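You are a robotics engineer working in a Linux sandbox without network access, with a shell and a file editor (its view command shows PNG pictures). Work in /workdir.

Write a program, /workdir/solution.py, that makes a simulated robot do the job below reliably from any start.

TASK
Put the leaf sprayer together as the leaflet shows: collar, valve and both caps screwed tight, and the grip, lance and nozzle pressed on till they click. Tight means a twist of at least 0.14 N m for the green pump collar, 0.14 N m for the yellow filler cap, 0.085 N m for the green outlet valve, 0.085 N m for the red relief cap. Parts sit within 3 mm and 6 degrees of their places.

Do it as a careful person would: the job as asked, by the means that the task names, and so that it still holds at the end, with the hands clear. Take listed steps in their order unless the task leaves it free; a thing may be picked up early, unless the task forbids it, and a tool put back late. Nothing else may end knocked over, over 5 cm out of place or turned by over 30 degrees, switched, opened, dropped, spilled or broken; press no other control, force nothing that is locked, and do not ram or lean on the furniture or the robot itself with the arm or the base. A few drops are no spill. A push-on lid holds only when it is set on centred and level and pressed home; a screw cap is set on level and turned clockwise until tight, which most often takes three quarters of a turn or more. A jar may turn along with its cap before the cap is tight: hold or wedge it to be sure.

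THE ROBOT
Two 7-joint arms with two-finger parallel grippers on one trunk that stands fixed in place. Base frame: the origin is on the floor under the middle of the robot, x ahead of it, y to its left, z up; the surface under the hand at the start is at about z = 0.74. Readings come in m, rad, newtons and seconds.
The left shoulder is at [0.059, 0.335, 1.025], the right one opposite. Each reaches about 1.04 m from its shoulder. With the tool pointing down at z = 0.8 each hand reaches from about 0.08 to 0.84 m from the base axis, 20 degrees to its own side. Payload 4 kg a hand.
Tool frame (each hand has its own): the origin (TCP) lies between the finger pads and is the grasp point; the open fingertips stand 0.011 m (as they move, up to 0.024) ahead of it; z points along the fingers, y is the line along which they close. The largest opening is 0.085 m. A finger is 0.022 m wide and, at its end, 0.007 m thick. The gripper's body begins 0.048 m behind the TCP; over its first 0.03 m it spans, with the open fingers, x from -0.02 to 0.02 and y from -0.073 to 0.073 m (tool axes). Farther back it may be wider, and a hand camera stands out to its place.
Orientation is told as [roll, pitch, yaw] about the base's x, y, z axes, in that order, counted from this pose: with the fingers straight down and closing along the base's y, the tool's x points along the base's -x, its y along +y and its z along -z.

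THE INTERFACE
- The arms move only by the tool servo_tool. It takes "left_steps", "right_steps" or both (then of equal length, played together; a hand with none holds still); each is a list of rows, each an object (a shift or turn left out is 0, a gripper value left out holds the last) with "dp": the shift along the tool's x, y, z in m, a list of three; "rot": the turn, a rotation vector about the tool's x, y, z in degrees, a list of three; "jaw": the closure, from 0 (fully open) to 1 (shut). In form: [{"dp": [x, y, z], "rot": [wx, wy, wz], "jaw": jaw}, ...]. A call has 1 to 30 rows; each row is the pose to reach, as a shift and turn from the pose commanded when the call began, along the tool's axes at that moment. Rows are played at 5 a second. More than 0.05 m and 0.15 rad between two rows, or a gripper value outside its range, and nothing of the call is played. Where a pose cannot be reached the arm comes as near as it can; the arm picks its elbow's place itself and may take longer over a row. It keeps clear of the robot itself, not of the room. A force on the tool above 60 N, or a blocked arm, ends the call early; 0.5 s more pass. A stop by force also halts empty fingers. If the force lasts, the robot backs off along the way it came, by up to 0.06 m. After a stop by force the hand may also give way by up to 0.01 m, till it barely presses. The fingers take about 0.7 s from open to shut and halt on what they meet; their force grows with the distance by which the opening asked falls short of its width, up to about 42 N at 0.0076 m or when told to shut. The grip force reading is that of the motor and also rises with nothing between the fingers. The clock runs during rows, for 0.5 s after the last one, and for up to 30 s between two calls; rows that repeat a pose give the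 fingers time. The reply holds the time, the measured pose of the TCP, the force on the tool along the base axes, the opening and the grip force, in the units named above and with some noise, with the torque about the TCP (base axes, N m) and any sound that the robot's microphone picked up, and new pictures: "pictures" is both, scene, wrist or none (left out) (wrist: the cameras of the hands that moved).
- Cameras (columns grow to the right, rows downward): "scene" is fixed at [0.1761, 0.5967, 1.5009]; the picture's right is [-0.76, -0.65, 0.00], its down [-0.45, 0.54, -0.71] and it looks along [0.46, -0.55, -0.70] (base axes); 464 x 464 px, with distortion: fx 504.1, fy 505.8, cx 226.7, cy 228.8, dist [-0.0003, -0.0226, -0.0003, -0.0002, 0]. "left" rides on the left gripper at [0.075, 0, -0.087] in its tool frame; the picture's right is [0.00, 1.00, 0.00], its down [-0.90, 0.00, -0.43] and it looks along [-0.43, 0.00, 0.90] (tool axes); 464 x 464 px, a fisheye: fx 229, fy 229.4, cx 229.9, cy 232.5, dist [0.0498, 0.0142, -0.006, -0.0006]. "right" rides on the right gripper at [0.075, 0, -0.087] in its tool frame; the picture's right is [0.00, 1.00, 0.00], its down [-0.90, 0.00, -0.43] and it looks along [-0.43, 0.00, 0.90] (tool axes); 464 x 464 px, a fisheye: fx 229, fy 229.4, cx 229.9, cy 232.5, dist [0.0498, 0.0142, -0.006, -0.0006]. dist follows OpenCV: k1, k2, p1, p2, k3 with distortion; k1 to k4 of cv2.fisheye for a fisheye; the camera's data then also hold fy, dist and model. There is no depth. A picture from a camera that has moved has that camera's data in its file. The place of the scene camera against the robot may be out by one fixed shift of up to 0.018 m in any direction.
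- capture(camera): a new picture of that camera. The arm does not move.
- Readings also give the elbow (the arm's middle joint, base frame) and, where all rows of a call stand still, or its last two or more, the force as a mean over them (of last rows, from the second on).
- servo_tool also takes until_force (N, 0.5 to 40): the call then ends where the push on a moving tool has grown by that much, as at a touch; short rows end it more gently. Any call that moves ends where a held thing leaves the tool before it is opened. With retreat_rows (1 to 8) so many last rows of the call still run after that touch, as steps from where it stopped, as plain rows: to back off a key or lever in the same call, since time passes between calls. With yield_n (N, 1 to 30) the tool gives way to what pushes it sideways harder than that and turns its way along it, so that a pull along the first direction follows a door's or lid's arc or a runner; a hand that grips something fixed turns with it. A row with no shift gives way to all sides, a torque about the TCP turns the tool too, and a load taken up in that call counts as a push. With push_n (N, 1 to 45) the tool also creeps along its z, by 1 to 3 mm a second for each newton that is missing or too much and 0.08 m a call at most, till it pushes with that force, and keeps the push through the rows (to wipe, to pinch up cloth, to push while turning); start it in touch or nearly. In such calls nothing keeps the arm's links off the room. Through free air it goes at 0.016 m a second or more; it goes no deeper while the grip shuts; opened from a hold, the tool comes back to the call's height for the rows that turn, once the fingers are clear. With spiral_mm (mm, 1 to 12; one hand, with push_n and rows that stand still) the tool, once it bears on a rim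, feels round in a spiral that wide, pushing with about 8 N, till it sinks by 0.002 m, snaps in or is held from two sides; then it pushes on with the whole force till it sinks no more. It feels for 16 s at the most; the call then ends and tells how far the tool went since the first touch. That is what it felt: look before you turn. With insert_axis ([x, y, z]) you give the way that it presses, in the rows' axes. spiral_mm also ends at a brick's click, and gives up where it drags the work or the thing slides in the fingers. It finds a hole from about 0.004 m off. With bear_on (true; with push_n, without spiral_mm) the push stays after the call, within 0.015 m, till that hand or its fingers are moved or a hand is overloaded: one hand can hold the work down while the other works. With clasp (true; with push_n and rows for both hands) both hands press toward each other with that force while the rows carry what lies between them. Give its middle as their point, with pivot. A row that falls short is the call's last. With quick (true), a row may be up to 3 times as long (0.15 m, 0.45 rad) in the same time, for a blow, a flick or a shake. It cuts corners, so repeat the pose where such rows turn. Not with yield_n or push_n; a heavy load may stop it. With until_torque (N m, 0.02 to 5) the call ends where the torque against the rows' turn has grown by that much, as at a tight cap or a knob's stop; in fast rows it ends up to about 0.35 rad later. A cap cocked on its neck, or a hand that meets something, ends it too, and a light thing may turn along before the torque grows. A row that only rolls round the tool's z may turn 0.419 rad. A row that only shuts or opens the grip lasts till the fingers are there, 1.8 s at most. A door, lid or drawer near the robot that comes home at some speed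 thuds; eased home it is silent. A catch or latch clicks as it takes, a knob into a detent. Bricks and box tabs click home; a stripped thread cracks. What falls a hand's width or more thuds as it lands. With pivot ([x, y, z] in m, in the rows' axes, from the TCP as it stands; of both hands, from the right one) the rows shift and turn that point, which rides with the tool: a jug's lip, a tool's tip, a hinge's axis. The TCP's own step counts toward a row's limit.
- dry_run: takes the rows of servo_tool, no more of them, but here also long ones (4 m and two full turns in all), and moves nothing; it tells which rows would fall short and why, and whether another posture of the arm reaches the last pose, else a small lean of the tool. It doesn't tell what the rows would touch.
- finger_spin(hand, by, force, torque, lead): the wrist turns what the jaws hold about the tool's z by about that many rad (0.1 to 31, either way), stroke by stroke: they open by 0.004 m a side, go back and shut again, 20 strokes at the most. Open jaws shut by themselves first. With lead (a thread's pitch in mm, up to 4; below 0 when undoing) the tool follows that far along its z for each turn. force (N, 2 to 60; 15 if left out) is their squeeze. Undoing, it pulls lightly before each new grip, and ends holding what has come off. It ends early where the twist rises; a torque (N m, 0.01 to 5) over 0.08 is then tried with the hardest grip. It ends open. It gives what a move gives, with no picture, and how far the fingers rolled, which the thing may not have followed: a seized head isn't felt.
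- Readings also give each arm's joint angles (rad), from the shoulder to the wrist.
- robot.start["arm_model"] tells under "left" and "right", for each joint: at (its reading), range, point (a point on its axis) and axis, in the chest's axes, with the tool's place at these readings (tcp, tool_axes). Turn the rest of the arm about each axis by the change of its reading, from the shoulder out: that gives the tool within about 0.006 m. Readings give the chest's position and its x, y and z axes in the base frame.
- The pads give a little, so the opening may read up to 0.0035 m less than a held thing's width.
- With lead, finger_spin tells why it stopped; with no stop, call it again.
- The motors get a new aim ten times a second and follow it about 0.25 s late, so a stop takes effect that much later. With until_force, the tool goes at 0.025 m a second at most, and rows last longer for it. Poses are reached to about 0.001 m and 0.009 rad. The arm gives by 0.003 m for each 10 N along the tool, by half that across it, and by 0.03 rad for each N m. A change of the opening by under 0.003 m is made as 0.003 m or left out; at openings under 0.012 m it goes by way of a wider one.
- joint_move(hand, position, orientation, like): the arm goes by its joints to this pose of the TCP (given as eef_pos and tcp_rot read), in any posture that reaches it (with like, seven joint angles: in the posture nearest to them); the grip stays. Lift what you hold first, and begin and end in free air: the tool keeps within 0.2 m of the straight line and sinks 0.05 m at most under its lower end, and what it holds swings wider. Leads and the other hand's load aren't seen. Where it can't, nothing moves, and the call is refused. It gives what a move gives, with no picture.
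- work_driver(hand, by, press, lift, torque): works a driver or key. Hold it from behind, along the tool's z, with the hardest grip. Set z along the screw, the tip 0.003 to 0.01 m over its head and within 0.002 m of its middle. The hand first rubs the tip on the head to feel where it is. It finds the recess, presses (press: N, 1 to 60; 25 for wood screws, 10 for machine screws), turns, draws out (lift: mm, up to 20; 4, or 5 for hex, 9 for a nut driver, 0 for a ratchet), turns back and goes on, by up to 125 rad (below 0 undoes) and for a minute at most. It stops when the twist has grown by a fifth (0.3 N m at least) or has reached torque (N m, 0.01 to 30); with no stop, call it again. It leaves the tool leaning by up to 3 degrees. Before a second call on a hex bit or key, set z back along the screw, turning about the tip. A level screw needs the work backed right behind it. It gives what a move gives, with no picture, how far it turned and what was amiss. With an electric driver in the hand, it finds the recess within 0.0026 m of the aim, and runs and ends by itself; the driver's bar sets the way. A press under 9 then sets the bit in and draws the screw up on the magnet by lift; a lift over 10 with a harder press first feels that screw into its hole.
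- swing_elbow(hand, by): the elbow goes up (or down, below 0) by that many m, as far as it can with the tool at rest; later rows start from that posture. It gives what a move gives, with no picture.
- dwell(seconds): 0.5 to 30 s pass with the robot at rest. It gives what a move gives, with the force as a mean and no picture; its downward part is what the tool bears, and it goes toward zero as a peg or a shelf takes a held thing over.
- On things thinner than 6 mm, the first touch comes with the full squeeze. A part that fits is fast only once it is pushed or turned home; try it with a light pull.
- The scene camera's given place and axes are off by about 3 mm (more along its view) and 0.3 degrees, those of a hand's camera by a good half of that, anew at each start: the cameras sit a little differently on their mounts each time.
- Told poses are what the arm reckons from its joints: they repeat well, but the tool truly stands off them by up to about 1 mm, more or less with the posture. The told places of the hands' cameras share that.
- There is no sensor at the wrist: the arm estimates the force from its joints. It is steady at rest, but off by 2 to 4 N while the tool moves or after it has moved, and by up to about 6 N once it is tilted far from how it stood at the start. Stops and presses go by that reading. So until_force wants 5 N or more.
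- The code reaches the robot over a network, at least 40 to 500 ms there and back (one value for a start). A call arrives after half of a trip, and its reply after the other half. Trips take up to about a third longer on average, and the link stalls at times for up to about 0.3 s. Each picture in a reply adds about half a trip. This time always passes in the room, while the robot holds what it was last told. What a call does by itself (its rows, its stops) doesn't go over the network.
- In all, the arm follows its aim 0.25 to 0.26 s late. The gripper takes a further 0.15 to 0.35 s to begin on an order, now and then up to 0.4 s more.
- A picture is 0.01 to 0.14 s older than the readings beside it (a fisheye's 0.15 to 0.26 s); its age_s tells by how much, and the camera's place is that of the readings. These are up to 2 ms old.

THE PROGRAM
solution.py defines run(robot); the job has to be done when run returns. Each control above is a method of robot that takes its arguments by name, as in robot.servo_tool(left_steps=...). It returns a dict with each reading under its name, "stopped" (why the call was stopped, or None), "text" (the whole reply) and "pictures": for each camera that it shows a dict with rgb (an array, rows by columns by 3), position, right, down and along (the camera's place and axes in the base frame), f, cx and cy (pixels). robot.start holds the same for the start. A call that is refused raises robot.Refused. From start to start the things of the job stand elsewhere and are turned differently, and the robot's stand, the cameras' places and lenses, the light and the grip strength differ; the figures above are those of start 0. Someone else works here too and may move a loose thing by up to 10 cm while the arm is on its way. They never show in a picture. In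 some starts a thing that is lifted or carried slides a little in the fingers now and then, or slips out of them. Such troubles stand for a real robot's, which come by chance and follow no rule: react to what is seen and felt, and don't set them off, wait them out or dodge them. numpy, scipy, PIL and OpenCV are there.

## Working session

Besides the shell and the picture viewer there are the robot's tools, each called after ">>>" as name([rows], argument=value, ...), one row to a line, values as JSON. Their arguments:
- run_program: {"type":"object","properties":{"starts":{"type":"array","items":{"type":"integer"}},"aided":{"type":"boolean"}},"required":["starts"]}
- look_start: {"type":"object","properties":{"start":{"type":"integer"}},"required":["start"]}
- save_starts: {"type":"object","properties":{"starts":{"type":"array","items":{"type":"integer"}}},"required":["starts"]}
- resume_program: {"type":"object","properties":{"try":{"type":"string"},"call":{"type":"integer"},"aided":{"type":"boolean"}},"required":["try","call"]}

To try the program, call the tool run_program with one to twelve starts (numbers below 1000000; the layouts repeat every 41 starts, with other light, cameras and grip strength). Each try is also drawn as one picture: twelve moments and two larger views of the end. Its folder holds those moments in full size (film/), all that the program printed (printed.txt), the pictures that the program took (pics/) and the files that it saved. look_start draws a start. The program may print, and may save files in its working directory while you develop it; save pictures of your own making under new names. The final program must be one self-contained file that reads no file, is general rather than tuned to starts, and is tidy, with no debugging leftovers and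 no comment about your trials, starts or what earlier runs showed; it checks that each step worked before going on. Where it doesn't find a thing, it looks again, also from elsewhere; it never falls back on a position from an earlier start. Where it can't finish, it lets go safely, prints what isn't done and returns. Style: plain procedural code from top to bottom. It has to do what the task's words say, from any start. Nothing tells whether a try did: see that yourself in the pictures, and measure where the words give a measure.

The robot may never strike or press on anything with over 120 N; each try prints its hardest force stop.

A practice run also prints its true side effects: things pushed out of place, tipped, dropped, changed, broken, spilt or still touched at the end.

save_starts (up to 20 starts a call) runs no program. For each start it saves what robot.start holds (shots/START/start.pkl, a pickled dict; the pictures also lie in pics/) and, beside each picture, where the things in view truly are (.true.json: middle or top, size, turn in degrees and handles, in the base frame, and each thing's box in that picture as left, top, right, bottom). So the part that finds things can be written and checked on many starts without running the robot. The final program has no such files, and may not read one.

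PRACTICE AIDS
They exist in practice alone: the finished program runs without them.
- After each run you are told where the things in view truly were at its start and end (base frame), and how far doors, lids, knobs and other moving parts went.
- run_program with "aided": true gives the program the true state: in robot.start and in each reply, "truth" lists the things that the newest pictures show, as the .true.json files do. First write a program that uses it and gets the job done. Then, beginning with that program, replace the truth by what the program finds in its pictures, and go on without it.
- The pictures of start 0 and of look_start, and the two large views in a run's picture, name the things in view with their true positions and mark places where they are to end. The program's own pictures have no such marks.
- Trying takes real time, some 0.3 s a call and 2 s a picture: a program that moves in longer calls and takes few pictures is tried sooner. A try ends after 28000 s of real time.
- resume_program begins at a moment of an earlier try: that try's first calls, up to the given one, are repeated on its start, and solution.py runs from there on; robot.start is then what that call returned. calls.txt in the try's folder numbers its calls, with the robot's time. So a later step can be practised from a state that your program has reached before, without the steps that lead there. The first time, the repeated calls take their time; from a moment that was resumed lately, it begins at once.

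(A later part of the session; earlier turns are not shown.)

```bash
cd /workdir; ls runs; grep -h "TROUB\|no view\|unseen\|Error" runs/01[6-9]*/printed.txt runs/02*/printed.txt
```

```text
004_start1
005_start1
006_start2
007_start40
008_start28
009_start6
010_start6
011_start6
012_start6
013_start6
014_start6
015_start6
016_start0
016_start12
016_start18
016_start19
016_start26
016_start29
016_start7
016_start9
TROUBLE survey the left arm cannot change its posture
TROUBLE tank the left hand does not get to its place
TROUBLE tank the left hand does not get to its place
TROUBLE tank the left hand does not get to its place
TROUBLE tank the left hand does not get to its place
TROUBLE survey the left hand does not get to its placegrep: runs/02*/printed.txt: No such file or directory
```

```bash
cd /workdir && ls && wc -l src/*.py dev/*.py && cat src/a_const.py
```

```text
dev
pics
runs
shots
solution.py
src
start0
   78 src/a_const.py
  190 src/b_geom.py
   65 src/c_world.py
  228 src/d_motion.py
   39 dev/cam.py
   32 dev/col.py
   38 dev/collect.py
   23 dev/e0.py
   21 dev/e1.py
   23 dev/exp.py
   19 dev/fake.py
   24 dev/lib0.py
   48 dev/lib1.py
    7 dev/mont.py
   37 dev/ports.py
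   31 dev/prof.py
   19 dev/t1.py
    6 dev/truth.py
    7 dev/up.py
  935 total
"""Puts the leaf sprayer together as its leaflet shows.

Lengths are in mm and angles in degrees; only joint angles are in rad. A pose is a 4 x 4 matrix.
A part's own frame has its origin in the middle of its lower end and its z along its axis.
"""
import functools
from types import SimpleNamespace

import cv2
import numpy as np
from scipy import ndimage
from scipy.spatial.transform import Rotation

X, Y, Z = np.eye(3)
DOWNWARD = np.diag([-1.0, 1.0, -1.0, 1.0])
HANDS = ("left", "right")

SHOULDER = np.array([60.0, 330.0, 1025.0])
UPPER_ARM, FOREARM, WRIST_TO_TCP, REACH = 420.8, 314.3, 309.5, 718
JOINT_LIMITS = np.array([2.0, 2.1, 2.9, 2.45, 2.3, 1.95, 2.85])
FULL_OPENING = 85.2
CAMERA = np.array([75.0, 0.0, -87.0])

TABLE_TOP, BOARD_TOP, TANK_HEIGHT = 740.0, 748.6, 95.0

# The stands on the board, from its middle: x, y, radius, height.
STANDS = [(70, 340, 13, 20), (60, 260, 18, 12), (60, 180, 21, 20), (100, -350, 13, 30),
          (-70, 335, 14, 14), (-110, 245, 15, 5), (-110, -305, 13, 10)]

# The tank's necks: x, y, and their turned sections as for the parts.
PUMP, FILLER, RELIEF, OUTLET = (0, 58), (0, -60), (-36, 0), (36, 0)
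NECKS = {PUMP: [(95, 115, 21.5), (115, 122, 16.75)], FILLER: [(95, 113, 25)],
         RELIEF: [(95, 112, 9.5)], OUTLET: [(95, 112, 9.5)]}
BORES = {PUMP: (120.9, 14.3), FILLER: (111.9, 20.4), RELIEF: (109.6, 6.1), OUTLET: (109.6, 6.1)}

# The parts in the leaflet's order.
#   sections: turned sections (from z, to z, radius[, radius at the upper end]); colours: one for each section
#   holes: rims (z, radius) in the end faces
#   neck, mouth, rest: where it goes, the height at which it meets its partner, the height at which it comes to rest
#   home: its height once it is screwed or pressed on; drop: how far it may fall when it is let go
#   band: the section that the fingers take
PARTS = {
    "seal": dict(sections=[(0, 8, 21.5)], colours=["coral"], holes=[(0, 17.5), (8, 17.5)],
                 neck=PUMP, mouth=122, rest=115.2, drop=5, band=0),
    "barrel": dict(sections=[(0, 88, 13.75), (88, 96, 21)], colours=["black"] * 2, holes=[(96, 11)],
                   neck=PUMP, mouth=123, rest=35.4, drop=6, band=1),
    "ball": dict(sections=[(0, 18.8, 9.4)], colours=["blue"], holes=[],
                 neck=PUMP, mouth=131.4, rest=39, drop=90, band=0),
    "plunger": dict(sections=[(0, 11, 10.5), (11, 109, 4)], colours=["coral", None], holes=[],
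                    neck=PUMP, mouth=131.4, rest=57.9, drop=2, band=1),
    "collar": dict(sections=[(0, 33, 26.9)], colours=["green"], holes=[(0, 22), (33, 4.7)],
                   neck=PUMP, mouth=140, rest=110.9, home=105.2, drop=2, band=0, twist=0.14),
    "grip": dict(sections=[(0, 14, 9.5), (14, 24, 20), (24, 29, 20, 15)], colours=["black"] * 3, holes=[],
                 neck=PUMP, mouth=167, rest=160, home=153, drop=0, band=1),
    "poppet": dict(sections=[(0, 18, 5.5), (18, 28, 9.5)], colours=["brass"] * 2, holes=[],
                   neck=RELIEF, mouth=112, rest=94, drop=4, band=1),
    "strainer": dict(sections=[(0, 42, 20.1), (42, 52, 25)], colours=["grey", "white"], holes=[(52, 17.5)],
                     neck=FILLER, mouth=113, rest=71, drop=5, band=1),
    "red cap": dict(sections=[(0, 28, 14.75)], colours=["red"], holes=[(0, 10.25), (28, 2)],
                    neck=RELIEF, mouth=122, rest=106, home=100, drop=2, band=0, twist=0.085),
    "yellow cap": dict(sections=[(0, 27, 29.5)], colours=["yellow"], holes=[(0, 25.25)],
                       neck=FILLER, mouth=123, rest=107, home=101, drop=2, band=0, twist=0.14),
    "dip tube": dict(sections=[(0, 80, 4.5), (80, 96, 5.6), (96, 106, 9.5)], colours=["white"] * 3, holes=[(106, 2.5)],
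                     neck=OUTLET, mouth=112, rest=16, drop=4, band=2),
    "valve": dict(sections=[(0, 23, 15), (23, 46, 12.5), (46, 59, 10.5)], colours=["green"] * 3,
                  holes=[(0, 10.25), (59, 5)], neck=OUTLET, mouth=122, rest=106, home=100, drop=2, band=2, twist=0.085),
    "lance": dict(sections=[(0, 12, 4.75), (12, 29, 9), (29, 75, 4.5), (75, 89, 8)], colours=["brass"] * 4,
                  holes=[(89, 5)], neck=OUTLET, mouth=159, rest=153, home=147, drop=0, band=3),
    "filter": dict(sections=[(0, 11, 4.3), (11, 19, 7.5)], colours=["grey", "blue"], holes=[],
                   neck=OUTLET, mouth=236, rest=225, drop=3, band=1),
    "nozzle": dict(sections=[(0, 33, 12)], colours=["orange"], holes=[(0, 8.5)],
                   neck=OUTLET, mouth=244, rest=230, home=224, drop=0, band=0),
}

# Pieces that stand out sideways, along the part's x: height of their axis, their section, its colour.
SIDE_PIECES = {"nozzle": (27, (10, 26, 7), "orange"), "valve": (34, (11, 20, 5), "red")}

state = SimpleNamespace()
```

```bash
cd /workdir && cat src/b_geom.py src/c_world.py
```

```text
# ---------------------------------------------------------------- geometry

def unit(v):
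    return v / (np.linalg.norm(v, axis=-1, keepdims=True) + 1e-12)


def pose(p=(0, 0, 0), R=np.eye(3)):
    T = np.eye(4)
    T[:3, :3], T[:3, 3] = R, p
    return T


def turn(axis, degrees):
    """A pose that turns about an axis through the origin."""
    return pose(R=Rotation.from_rotvec(np.multiply(axis, degrees), degrees=True).as_matrix())


def inverse(T):
    return pose(-T[:3, 3] @ T[:3, :3], T[:3, :3].T)


def carry(T, points):
    return np.asarray(points, float) @ T[:3, :3].T + T[:3, 3]


def shifted(T, by):
    return pose(T[:3, 3] + by, T[:3, :3])


def nudged(T, step):
    """T shifted by step[:3] (mm) and turned about its own origin by step[3:] (degrees)."""
    return pose(T[:3, 3] + step[:3], Rotation.from_rotvec(step[3:6], degrees=True).as_matrix() @ T[:3, :3])


def angle(a, b):
    return np.degrees(np.arccos(np.clip(np.dot(a, b), -1, 1)))


def gap(A, B):
    """Distance (mm) and angle (degrees) between two poses."""
    return np.linalg.norm(A[:3, 3] - B[:3, 3]), angle(1, (np.sum(A[:3, :3] * B[:3, :3]) - 1) / 2)


def heading(v):
    return np.degrees(np.arctan2(v[1], v[0]))


def wrapped(degrees):
    return (degrees + 180) % 360 - 180


def line(A, B, step=40, bend=8):
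    """Poses on the straight way from A to B, without A."""
    far, bent = gap(A, B)
    n = int(max(far / step, bent / bend)) + 1
    whole = np.r_[B[:3, 3] - A[:3, 3], Rotation.from_matrix(B[:3, :3] @ A[:3, :3].T).as_rotvec(degrees=True)]
    return [nudged(A, whole * k / n) for k in range(1, n + 1)]


# A solid is a row: its pose (3 x 4), its three half sizes, and 1 for a cylinder or 0 for a box.

def box(x0, x1, y0, y1, z0, z1, cylinder=0):
    low, high = np.array([x0, y0, z0], float), np.array([x1, y1, z1], float)
    return np.r_[pose((low + high) / 2)[:3].ravel(), abs(high - low) / 2, cylinder]


def cylinder(r, z0, z1, x=0, y=0):
    return box(x - r, x + r, y - r, y + r, z0, z1, 1)


def placed(T, solids):
    solids = np.array(solids, float).reshape(-1, 16)
    frames = T[:3, :3] @ solids[:, :12].reshape(-1, 3, 4)
    frames[:, :, 3] += T[:3, 3]
    return np.c_[frames.reshape(-1, 12), solids[:, 12:]]


def within(solids, points):
    """The points in the frame of each solid."""
    frames = solids[:, :12].reshape(-1, 3, 4)
    return (points - frames[:, None, :, 3]) @ frames[:, :, :3]


def distances(solids, points):
    """Signed distance from each solid to each point."""
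    p = abs(within(solids, points))
    curved = solids[:, 15] > 0
    p[curved, :, 0] = np.hypot(p[curved, :, 0], p[curved, :, 1])
    p[curved, :, 1] = 0
    p -= solids[:, None, 12:15]
    return np.linalg.norm(np.maximum(p, 0), axis=2) + np.minimum(p.max(2), 0)


def clearance(solids, points, enough=25):
    """The least distance between the solids and the points, counted up to enough."""
    low, high = points.min(0), points.max(0)
    near = distances(solids, (low + high)[None] / 2)[:, 0] < np.linalg.norm(high - low) / 2 + enough
    return min(enough, distances(solids[near], points).min()) if near.any() else enough


def hidden(solids, eye, points, grow=0.0):
    """Which of the points lie behind a solid as seen from the eye."""
    o = within(solids, eye[None])
    d = within(solids, points) - o + 1e-9
    half = solids[:, None, 12:15] + grow
    a, b = (-half - o) / d, (half - o) / d
    enter, leave = np.minimum(a, b).max(2), np.maximum(a, b).min(2)
    dd = d[..., 0] ** 2 + d[..., 1] ** 2
    middle = -(o[..., 0] * d[..., 0] + o[..., 1] * d[..., 1]) / dd
    spread = middle ** 2 - (o[..., 0] ** 2 + o[..., 1] ** 2 - half[..., 0] ** 2) / dd
    spread = np.where(solids[:, 15:] > 0, np.sqrt(np.maximum(spread, 0)), np.inf)
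    enter, leave = np.maximum(enter, middle - spread), np.minimum(leave, middle + spread)
    return ((enter < leave) & (enter < 1) & (leave > 0)).any(0)


def skin(solids, spacing):
    """Points that cover the surface of the solids."""
    points = []
    for s in solids:
        axes = [np.linspace(-h, h, int(2 * h / spacing) + 2) for h in s[12:15]]
        p = np.stack(np.meshgrid(*axes), -1).reshape(-1, 3)
        p = p[(abs(p) > s[12:15] - 1e-6).any(1)]
        if s[15]:
            p[:, :2] = unit(p[:, :2]) * abs(p[:, :2]).max(1, keepdims=True)
        points.append(carry(s[:12].reshape(3, 4), p))
    return np.vstack(points)


# ---------------------------------------------------------------- the hand and the arm

def tip(width):
    """How far the fingertips stand ahead of the TCP at this opening."""
    return np.sqrt(57.5 ** 2 - (width / 2 - 5.5) ** 2) - 33


def link(y0, z0, y1, z1, half_thickness, half_width):
    length = np.hypot(y1 - y0, z1 - z0)
    T = pose((0, y0, z0)) @ turn(X, np.degrees(np.arctan2(y0 - y1, z1 - z0)))
    return placed(T, box(-half_width, half_width, -half_thickness, half_thickness, -3, length + 3))[0]


@functools.lru_cache(None)
def hand_shape(width):
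    """The hand at this opening in its tool frame: the solids, and points on their skin."""
    y, z = width / 2, tip(width)
    finger = [box(-11, 11, y, y + 7.5, z - 38, z), box(-8, 8, y + 7, y + 13.5, z - 38, z - 6)]
    links = [link(y + 9, z - 34, y + 25, z - 50, 6, 13), link(y + 25, z - 50, 59 + width / 20, -64 - width / 4, 6, 13),
             link(y + 7, z - 45, 13, -77, 5, 19), link(59 + width / 20, -64 - width / 4, 30, -84, 6, 13)]
    finger, links = [np.vstack([s, placed(turn(Z, 180), s)]) for s in (finger, links)]
    body = np.array([box(-20, 20, -22, 22, -70, -48), box(-32, 32, -40, 40, -100, -66), cylinder(40, -160, -96),
                     cylinder(46, -330, -160), box(-58, -30, -19, 19, -123, -83), box(35, 84, -46, 46, -166, -128)])
    camera = np.array([box(60, 97, -18, 18, -118, -81)])
    points = np.vstack([skin(finger, 6), skin(links, 9), skin(body, 13), skin(camera, 10)])
    return np.vstack([finger, links, body]), points


def mirrored(hand, T):
    """The right arm is the mirror image of the left one."""
    return T * np.outer([1, -1, 1, 1], [1, -1, 1, 1]) if hand == "right" else T


def posture(hand, T, like=None):
    """Joint angles, elbow up, that put the tool at T, or None. With like: the nearest ones, whatever the limits."""
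    T = mirrored(hand, T)
    w = T[:3, 3] - WRIST_TO_TCP * T[:3, 2] - SHOULDER
    far = np.linalg.norm(w)
    if like is None and not 290 < far < REACH:
        return None
    q1 = -np.arctan2(w[1], w[0])
    q4 = np.arccos(np.clip((far ** 2 - UPPER_ARM ** 2 - FOREARM ** 2) / (2 * UPPER_ARM * FOREARM), -1, 1))
    q2 = np.arccos(w[2] / far) - np.arctan2(FOREARM * np.sin(q4), UPPER_ARM + FOREARM * np.cos(q4))
    c, s, cp, sp = np.cos(q1), np.sin(q1), np.cos(q2 + q4), np.sin(q2 + q4)
    M = np.array([[cp * c, -cp * s, -sp], [s, c, 0], [sp * c, -sp * s, cp]]) @ T[:3, :3]
    found = []
    for bend in (1, -1):
        q5, q7 = np.arctan2(bend * M[1, 2], bend * M[0, 2]), np.arctan2(-bend * M[2, 1], bend * M[2, 0])
        q = np.array([q1, q2, 0, q4, q5, bend * np.arccos(np.clip(M[2, 2], -1, 1)), q7])
        if like is not None:
            found.append(q + 2 * np.pi * np.round((like - q) / (2 * np.pi)))
        elif (abs(q) < JOINT_LIMITS).all():
            return q
    return min(found, key=lambda q: abs(q - like).sum(), default=None)


def tool_pose(hand, q):
    q = np.degrees(q)
    T = pose(SHOULDER) @ turn(Z, -q[0]) @ turn(Y, q[1]) @ pose(UPPER_ARM * Z) @ turn(Z, q[2]) @ turn(Y, q[3])
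    return mirrored(hand, T @ pose(FOREARM * Z) @ turn(Z, q[4]) @ turn(Y, q[5]) @ turn(Z, q[6] + 180) @ pose(WRIST_TO_TCP * Z))


# ---------------------------------------------------------------- what stands on the table

def height(name):
    return PARTS[name]["sections"][-1][1]


def middle(name, T):
    return carry(T, height(name) / 2 * Z)


def side_frame(name):
    return pose(SIDE_PIECES[name][0] * Z) @ turn(Y, 90)


@functools.lru_cache(None)
def part_solids(name):
    if name == "seal":
        return np.vstack([placed(turn(Z, a), box(17.5, 21.3, -3, 3, 0, 8)) for a in range(0, 360, 15)])
    solids = [cylinder((s[2] + s[-1]) / 2, s[0], s[1]) for s in PARTS[name]["sections"]]
    if name in SIDE_PIECES:
        z0, z1, r = SIDE_PIECES[name][1]
        solids.append(placed(side_frame(name), cylinder(r, z0, z1))[0])
    return np.array(solids)


@functools.lru_cache(None)
def part_skin(name):
    return skin(part_solids(name), 6)


def tank_solids():
    """The tank with all that is on it so far, in its own frame."""
    solids = [box(-60, 60, -100, 100, 0, TANK_HEIGHT), box(-8, 8, -152, -100, 24, 88)]
    solids += [cylinder(r, z0, z1, *neck) for neck, sections in NECKS.items() for z0, z1, r in sections]
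    return np.vstack(solids + [placed(T, part_solids(name)) for name, T in state.mounted.items()])


def furniture():
    """The table, the board with its stands, and the leaflet behind it."""
    solids = [box(200, 1200, -1200, 1200, 600, TABLE_TOP)]
    if state.board is not None:
        leaflet = placed(pose((178, 0, -9)) @ turn(Y, 28), box(0, 60, 40, 460, -20, 315))
        fixed = [box(-150, 150, -400, 400, -20, 0), leaflet] + [cylinder(r, 0, h, x, y) for x, y, r, h in STANDS]
        solids.append(placed(state.board, np.vstack(fixed)))
    return np.vstack(solids)


def obstacles(skip=None):
    solids = [furniture()] + [placed(T, part_solids(name)) for name, T in state.loose.items() if name != skip]
    if state.tank is not None:
        solids.append(placed(state.tank, tank_solids()))
    return np.vstack(solids)


def floor_under(point):
    """The height of the table or of the board at this place."""
    x, y, _ = carry(inverse(state.board), point)
    return BOARD_TOP if abs(x) < 150 and abs(y) < 400 else TABLE_TOP


def on_neck(name, z):
    """The pose in the tank's frame of a part that stands on its neck at this height."""
    return pose((*PARTS[name]["neck"], z)) @ turn(Z, 180)
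```

```bash
cd /workdir && cat src/d_motion.py dev/collect.py dev/fake.py
```

```text
# ---------------------------------------------------------------- moving

class Trouble(Exception):
    """A step did not go as planned."""


def order(control, **arguments):
    state.reading = getattr(state.robot, control)(**arguments)
    return state.reading


def measured(hand):
    R = Rotation.from_euler("xyz", state.reading[hand + "_tcp_rot"]).as_matrix()
    return pose(np.multiply(state.reading[hand + "_eef_pos"], 1000), R) @ DOWNWARD


def joints(hand):
    return np.array(state.reading[hand + "_joint angles"], float)


def opening(hand):
    return 1000 * state.reading[hand + "_grip_width"]


def force(hand):
    return np.array(state.reading.get(hand + "_mean force", state.reading[hand + "_wrist_force"]), float)


def other(hand):
    return HANDS[hand == "left"]


def jaw(width):
    return float(np.clip(1 - width / FULL_OPENING, 0, 1))


def set_jaws(hand, width):
    order("servo_tool", **{hand + "_steps": [{"jaw": jaw(width)}]})
    return opening(hand)


def play(hand, poses, width=None, **options):
    """Plays the poses as rows and keeps track of the commanded pose. False if the rows were stopped."""
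    while poses:
        start, rows = state.aim[hand], []
        for T in poses[:30]:
            D = inverse(start) @ T
            rot = Rotation.from_matrix(D[:3, :3]).as_rotvec(degrees=True)
            rows.append({"dp": (D[:3, 3] / 1000).tolist(), "rot": rot.tolist()})
            if width is not None:
                rows[-1]["jaw"] = jaw(width)
            if np.linalg.norm(rot) > 150:
                break
        played, poses = poses[:len(rows)], poses[len(rows):]
        reply = order("servo_tool", **{hand + "_steps": rows}, **options)
        state.aim[hand] = played[-1]
        if reply["stopped"]:
            here = measured(hand)
            way = [T for A, B in zip([start] + played, played) for T in line(A, B, 0.3, 0.3)]
            on_the_way = "row's line" in reply["text"]
            state.aim[hand] = min(way, key=lambda T: np.hypot(*gap(T, here))) if on_the_way else here
            return False
    return True


def settle(hand):
    """With the tool in free air, its measured pose tells what the commanded one is. True if they agreed."""
    here = measured(hand)
    far, bent = gap(here, state.aim[hand])
    state.aim[hand] = here if far > 1.5 or bent > 1.2 else line(state.aim[hand], here, far / 2.5 + 1e-6, 360)[0]
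    return far < 3 and bent < 2


def glide(hand, *goals, width=None, step=30):
    """Moves through free air along straight lines."""
    way = [T for A, B in zip((state.aim[hand],) + goals, goals) for T in line(A, B, step)]
    arrived = play(hand, way + way[-1:], width)
    return settle(hand) and arrived


def feel(hand, goal, newtons=7):
    """Moves slowly toward the goal and stops at a touch. Gives how far short of it the tool stands."""
    play(hand, line(state.aim[hand], goal, 4.5), until_force=newtons)
    return gap(measured(hand), goal)[0]


def load(hand, width=None):
    """Points that cover the hand and what it holds, in the tool's frame."""
    points = hand_shape(round(opening(hand) if width is None else width))[1]
    if state.held.get(hand):
        name, T = state.held[hand]
        points = np.vstack([points, carry(T, part_skin(name))])
    return points


def hand_solids(hand):
    return placed(measured(hand), hand_shape(round(opening(hand)))[0])


def raised(hand, T, points, level):
    """T lifted until all the points are above the level, and drawn in toward the shoulder as far as the reach asks."""
    T = mirrored(hand, shifted(T, max(0, level - carry(T, points)[:, 2].min()) * Z))
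    w = T[:3, 3] - WRIST_TO_TCP * T[:3, 2] - SHOULDER
    beyond = np.hypot(w[0], w[1]) - np.sqrt(max((REACH - 1) ** 2 - w[2] ** 2, 0))
    return mirrored(hand, shifted(T, -max(beyond, 0) * unit(w * [1, 1, 0])))


def swing(hand, A, B, qa, qb):
    """The tool's poses while the joints go evenly from qa to qb."""
    n = int(abs(qb - qa).max() / 0.02) + 2
    off = A[:3, 3] - tool_pose(hand, qa)[:3, 3]
    fine = [shifted(tool_pose(hand, qa + (qb - qa) * k / n), off * (1 - k / n)) for k in range(1, n)] + [B]
    way, last = [], A
    for T, following in zip(fine, fine[1:]):
        far, bent = gap(last, following)
        if far > 42 or bent > 7.8:
            way, last = way + line(last, T, 45, 8.2), T
    return way + line(last, B, 45, 8.2)


def is_free(start, way, points, solids, margin):
    """Whether the way keeps the margin, or at least as much room as there is at its ends."""
    margin = min([margin] + [clearance(solids, carry(T, points)) - 1 for T in (start, way[-1])])
    fine = (T for A, B in zip([start] + way, way) for T in line(A, B, 15, 5))
    return all(clearance(solids, carry(T, points)) >= margin for T in fine)


def route(hand, goal, points):
    """A free way to the goal: the poses up, across and down, and the joint angles at the end of the way across."""
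    start, solids = state.aim[hand], np.vstack([obstacles(), hand_solids(other(hand))])
    q_start, q_goal = posture(hand, start, joints(hand)), posture(hand, goal)
    far, bent = gap(start, goal)
    if far < 110 and abs(q_goal - q_start).max() < 0.6 and is_free(start, line(start, goal), points, solids, 8):
        return [], line(start, goal), [], q_goal
    turned_over = q_start[5] * q_goal[5] < 0
    for level in TABLE_TOP + np.array([125, 160, 200, 240, 290, 340]):
        A, B = raised(hand, start, points, level), raised(hand, goal, points, level)
        qa, qb = posture(hand, A, q_start), posture(hand, B, q_goal)
        up, across, down = line(start, A), swing(hand, A, B, qa, qb), line(B, goal)
        blanket = box(200, 1200, -1200, 1200, 600, TABLE_TOP + (150 if turned_over else 100))
        if (is_free(start, up, points, solids, 10) and is_free(B, down, points, solids, 10)
                and all(clearance(np.vstack([solids, blanket]), carry(T, points), 60) > (50 if turned_over else 18)
                        for P, Q in zip([A] + across, across) for T in line(P, Q, 20, 5))):
            return up, across, down, qb
    raise Trouble("no free way for the %s hand" % hand)


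def by_joints(hand, T, q):
    """Goes to T in the posture q, from and to places high above the table."""
    rpy = Rotation.from_matrix((T @ DOWNWARD)[:3, :3]).as_euler("xyz")
    try:
        order("joint_move", hand=hand, position=(T[:3, 3] / 1000).tolist(), orientation=rpy.tolist(), like=q.tolist())
    except state.robot.Refused:
        raise Trouble("the %s arm cannot change its posture" % hand)
    state.aim[hand] = T


def travel(hand, goal, width=None):
    """Takes the hand to the goal around all that is known, after the other hand has made room."""
    if state.at_work == other(hand):
        park(other(hand))
    state.at_work = hand
    points = load(hand) if width is None else np.vstack([load(hand), load(hand, width)])
    for attempt in range(3):
        up, across, down, q = route(hand, goal, points)
        if up and (attempt or q[5] * joints(hand)[5] < 0):
            arrived = play(hand, up)
            if arrived:
                by_joints(hand, across[-1], q)
                arrived = play(hand, down + [goal], width)
        else:
            way = up + across + down
            way = [T for before, T in zip([state.aim[hand]] + way, way) if max(gap(before, T)) > 0.01]
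            arrived = play(hand, way + [goal], width)
        if not arrived:
            settle(hand)
            raise Trouble("the %s hand was stopped on its way" % hand)
        if settle(hand):
            if abs(joints(hand)[2]) > 0.8:
                order("swing_elbow", hand=hand, by=0.3)
                settle(hand)
            return
    raise Trouble("the %s hand does not get to its place" % hand)


def park(hand):
    state.at_work = hand
    for yaw in sorted((90, 180, 250), key=lambda a: abs(wrapped(a - heading(-mirrored(hand, state.aim[hand])[:3, 0])))):
        goal = mirrored(hand, pose((380, 450, 1060)) @ turn(Z, yaw) @ DOWNWARD)
        if posture(hand, goal) is not None:
            travel(hand, goal)
            break
    state.at_work = None


def effort(hand, q, before=None):
    """A price for a posture: for its distance from the one before, a nearly straight wrist and a stretched elbow."""
    before = joints(hand) if before is None else before
    return (0.35 * abs(q - before).max() + 1.5 * (q[5] * before[5] < 0) + 12 * max(0, 0.5 - abs(q[5]))
            + 4 * max(0, 0.7 - q[3]) + 2 * max(0, abs(q[6]) - 2.5))


def viewpoint(target, distance, hands=HANDS, unlike=()):
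    """The hand and tool pose from which the target is best seen, if possible not from the places in unlike."""
    solids, choices = obstacles(), []
    blockers = solids[distances(solids, target[None])[:, 0] > 12]
    for hand in hands:
        outward = unit((target - SHOULDER * [1, 1 if hand == "left" else -1, 1]) * [1, 1, 0])
        for lean in range(0, 60, 12):
            for yaw in range(0, 360, 20):
                T = pose(target) @ turn(np.cross(outward, Z), lean) @ turn(Z, yaw) @ DOWNWARD @ pose((-18, 0, -distance))
                q = posture(hand, T)
                if q is not None:
                    sight = unit(carry(T, CAMERA) - target)
                    alike = sum(max(0, 32 - angle(sight, unit(eye - target))) for eye in unlike)
                    change = 2.5 * (state.at_work == other(hand))
                    choices.append((lean / 20 + effort(hand, q) + alike / 6 + change, hand, T))
    best = None
    for price, hand, T in sorted(choices, key=lambda c: c[0]):
        if best and price >= best[0]:
            break
        if clearance(solids, carry(T, load(hand))) > 14:
            price += 8 * hidden(blockers, carry(T, CAMERA), target + 12 * np.array([X, -X, Y, -Y])).mean()
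            if not best or price < best[0]:
                best = price, hand, T
    return best and best[1:]

import pickle
TRUE={'seal':'pump seal','barrel':'pump barrel','ball':'valve ball','plunger':'pump plunger','collar':'green pump collar','grip':'black pump grip','poppet':'relief poppet','strainer':'filler strainer','red cap':'red relief cap','yellow cap':'yellow filler cap','dip tube':'dip tube','valve':'green outlet valve','lance':'brass lance','filter':'nozzle filter','nozzle':'orange nozzle'}
def run(robot):
    state.robot=robot; state.reading=robot.start; state.aim={h:measured(h) for h in HANDS}; state.held={}; state.loose={}; state.mounted={}; state.at_work=None
    truth={t['name']:t for t in robot.start['truth']}
    state.tank=state.board=pose(np.array([*truth['sprayer tank']['centre'][:2],0])*1000+[0,25.5,BOARD_TOP])
    shots=[]
    def shot(h,tag,r=None):
        r=r or robot.capture(camera=h); truth.update({t['name']:t for t in r['truth']})
        shots.append(dict(tag=tag,hand=h,pic=r['pictures'][h],reading={k:v for k,v in state.reading.items() if k not in('pictures','truth')},truth=r['truth']))
        for n,tn in TRUE.items():
            if tn in truth:
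                t=truth[tn]; c=np.array(t['centre'])*1000; c[2]=t['foot_top_z'][1]*1000-height(n); state.loose[n]=pose(c)
        return shots[-1]['pic']['position']*1000
    def see(h,target,d,tag,unlike=()):
        v=viewpoint(np.array(target,float),d,(h,),unlike)
        if not v: print('no view',tag); return
        t=state.reading['time']
        try: travel(h,v[1])
        except Trouble as e: print('TROUBLE',tag,e); return
        print(tag,h,round(state.reading['time']-t,1),joints(h).round(1),posture(h,v[1]).round(1)); return shot(h,tag)
    for h in HANDS: shot(h,'start',robot.start)
    K=state.tank[:3,3]
    state.at_work='left'
    for h,sg,names in(('right',-1,['strainer','dip tube','yellow cap','nozzle','red cap','valve','filter']),('left',1,['seal','ball','poppet','grip','collar','lance','plunger','barrel'])):
        for x,y in((-130,330),(70,330),(120,60),(-140,80)): see(h,K+[x,sg*y,0],230,'survey')
        eyes=[]
        for i in range(4):
            e=see(h,K+[0,0,115],55,'tank',eyes)
            if e is not None: eyes.append(e)
        for n in names:
            if TRUE[n] not in truth: print('unseen',n); continue
            eyes=[]
            for d in(85,55):
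                e=see(h,np.array(truth[TRUE[n]]['centre'])*1000,d+max(0,height(n)/2-20),n,eyes)
                if e is not None: eyes.append(e)
    pickle.dump(shots,open('shots.pkl','wb'))
import sys,time; sys.path.insert(0,'/workdir/dev')
exec(open('/workdir/solution.py').read())
import cam,truth as TR
class Fake:
    class Refused(Exception): pass
    def __init__(s,n):
        s.start=cam.start(n); s.tr=list(TR.truth(n).values()); s.start['truth']=s.tr; s.r=dict(s.start); state.reading=s.r; s.T={h:measured(h) for h in HANDS}
    def put(s,h,T,q=None):
        s.T[h]=T; s.r=dict(s.r); s.r[h+'_eef_pos']=T[:3,3]/1000; s.r[h+'_tcp_rot']=Rotation.from_matrix((T@DOWNWARD)[:3,:3]).as_euler('xyz'); s.r[h+'_joint angles']=posture(h,T,np.array(s.r[h+'_joint angles'] if q is None else q))
    def servo_tool(s,**k):
        for h in HANDS:
            T0=s.T[h]
            for r in k.get(h+'_steps',[]):
                T=T0@pose(np.array(r.get('dp',[0,0,0]))*1000,Rotation.from_rotvec(r.get('rot',[0,0,0]),degrees=True).as_matrix()); g=gap(T,s.T[h]); assert g[0]<50 and g[1]<8.59,g; s.put(h,T); s.r['time']+=.2
        s.r['time']+=.7; return s.r
    def joint_move(s,hand,position,orientation,like): s.put(hand,pose(np.array(position)*1000,Rotation.from_euler('xyz',orientation).as_matrix())@DOWNWARD,like); print('jm'); return s.r
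    def swing_elbow(s,**k): return s.r
    def capture(s,camera): return dict(pictures=s.start['pictures'],truth=s.tr)
import os; os.chdir('/tmp'); t=time.time(); f=Fake(int(sys.argv[1])); run(f); print(time.time()-t,f.r['time'])
```

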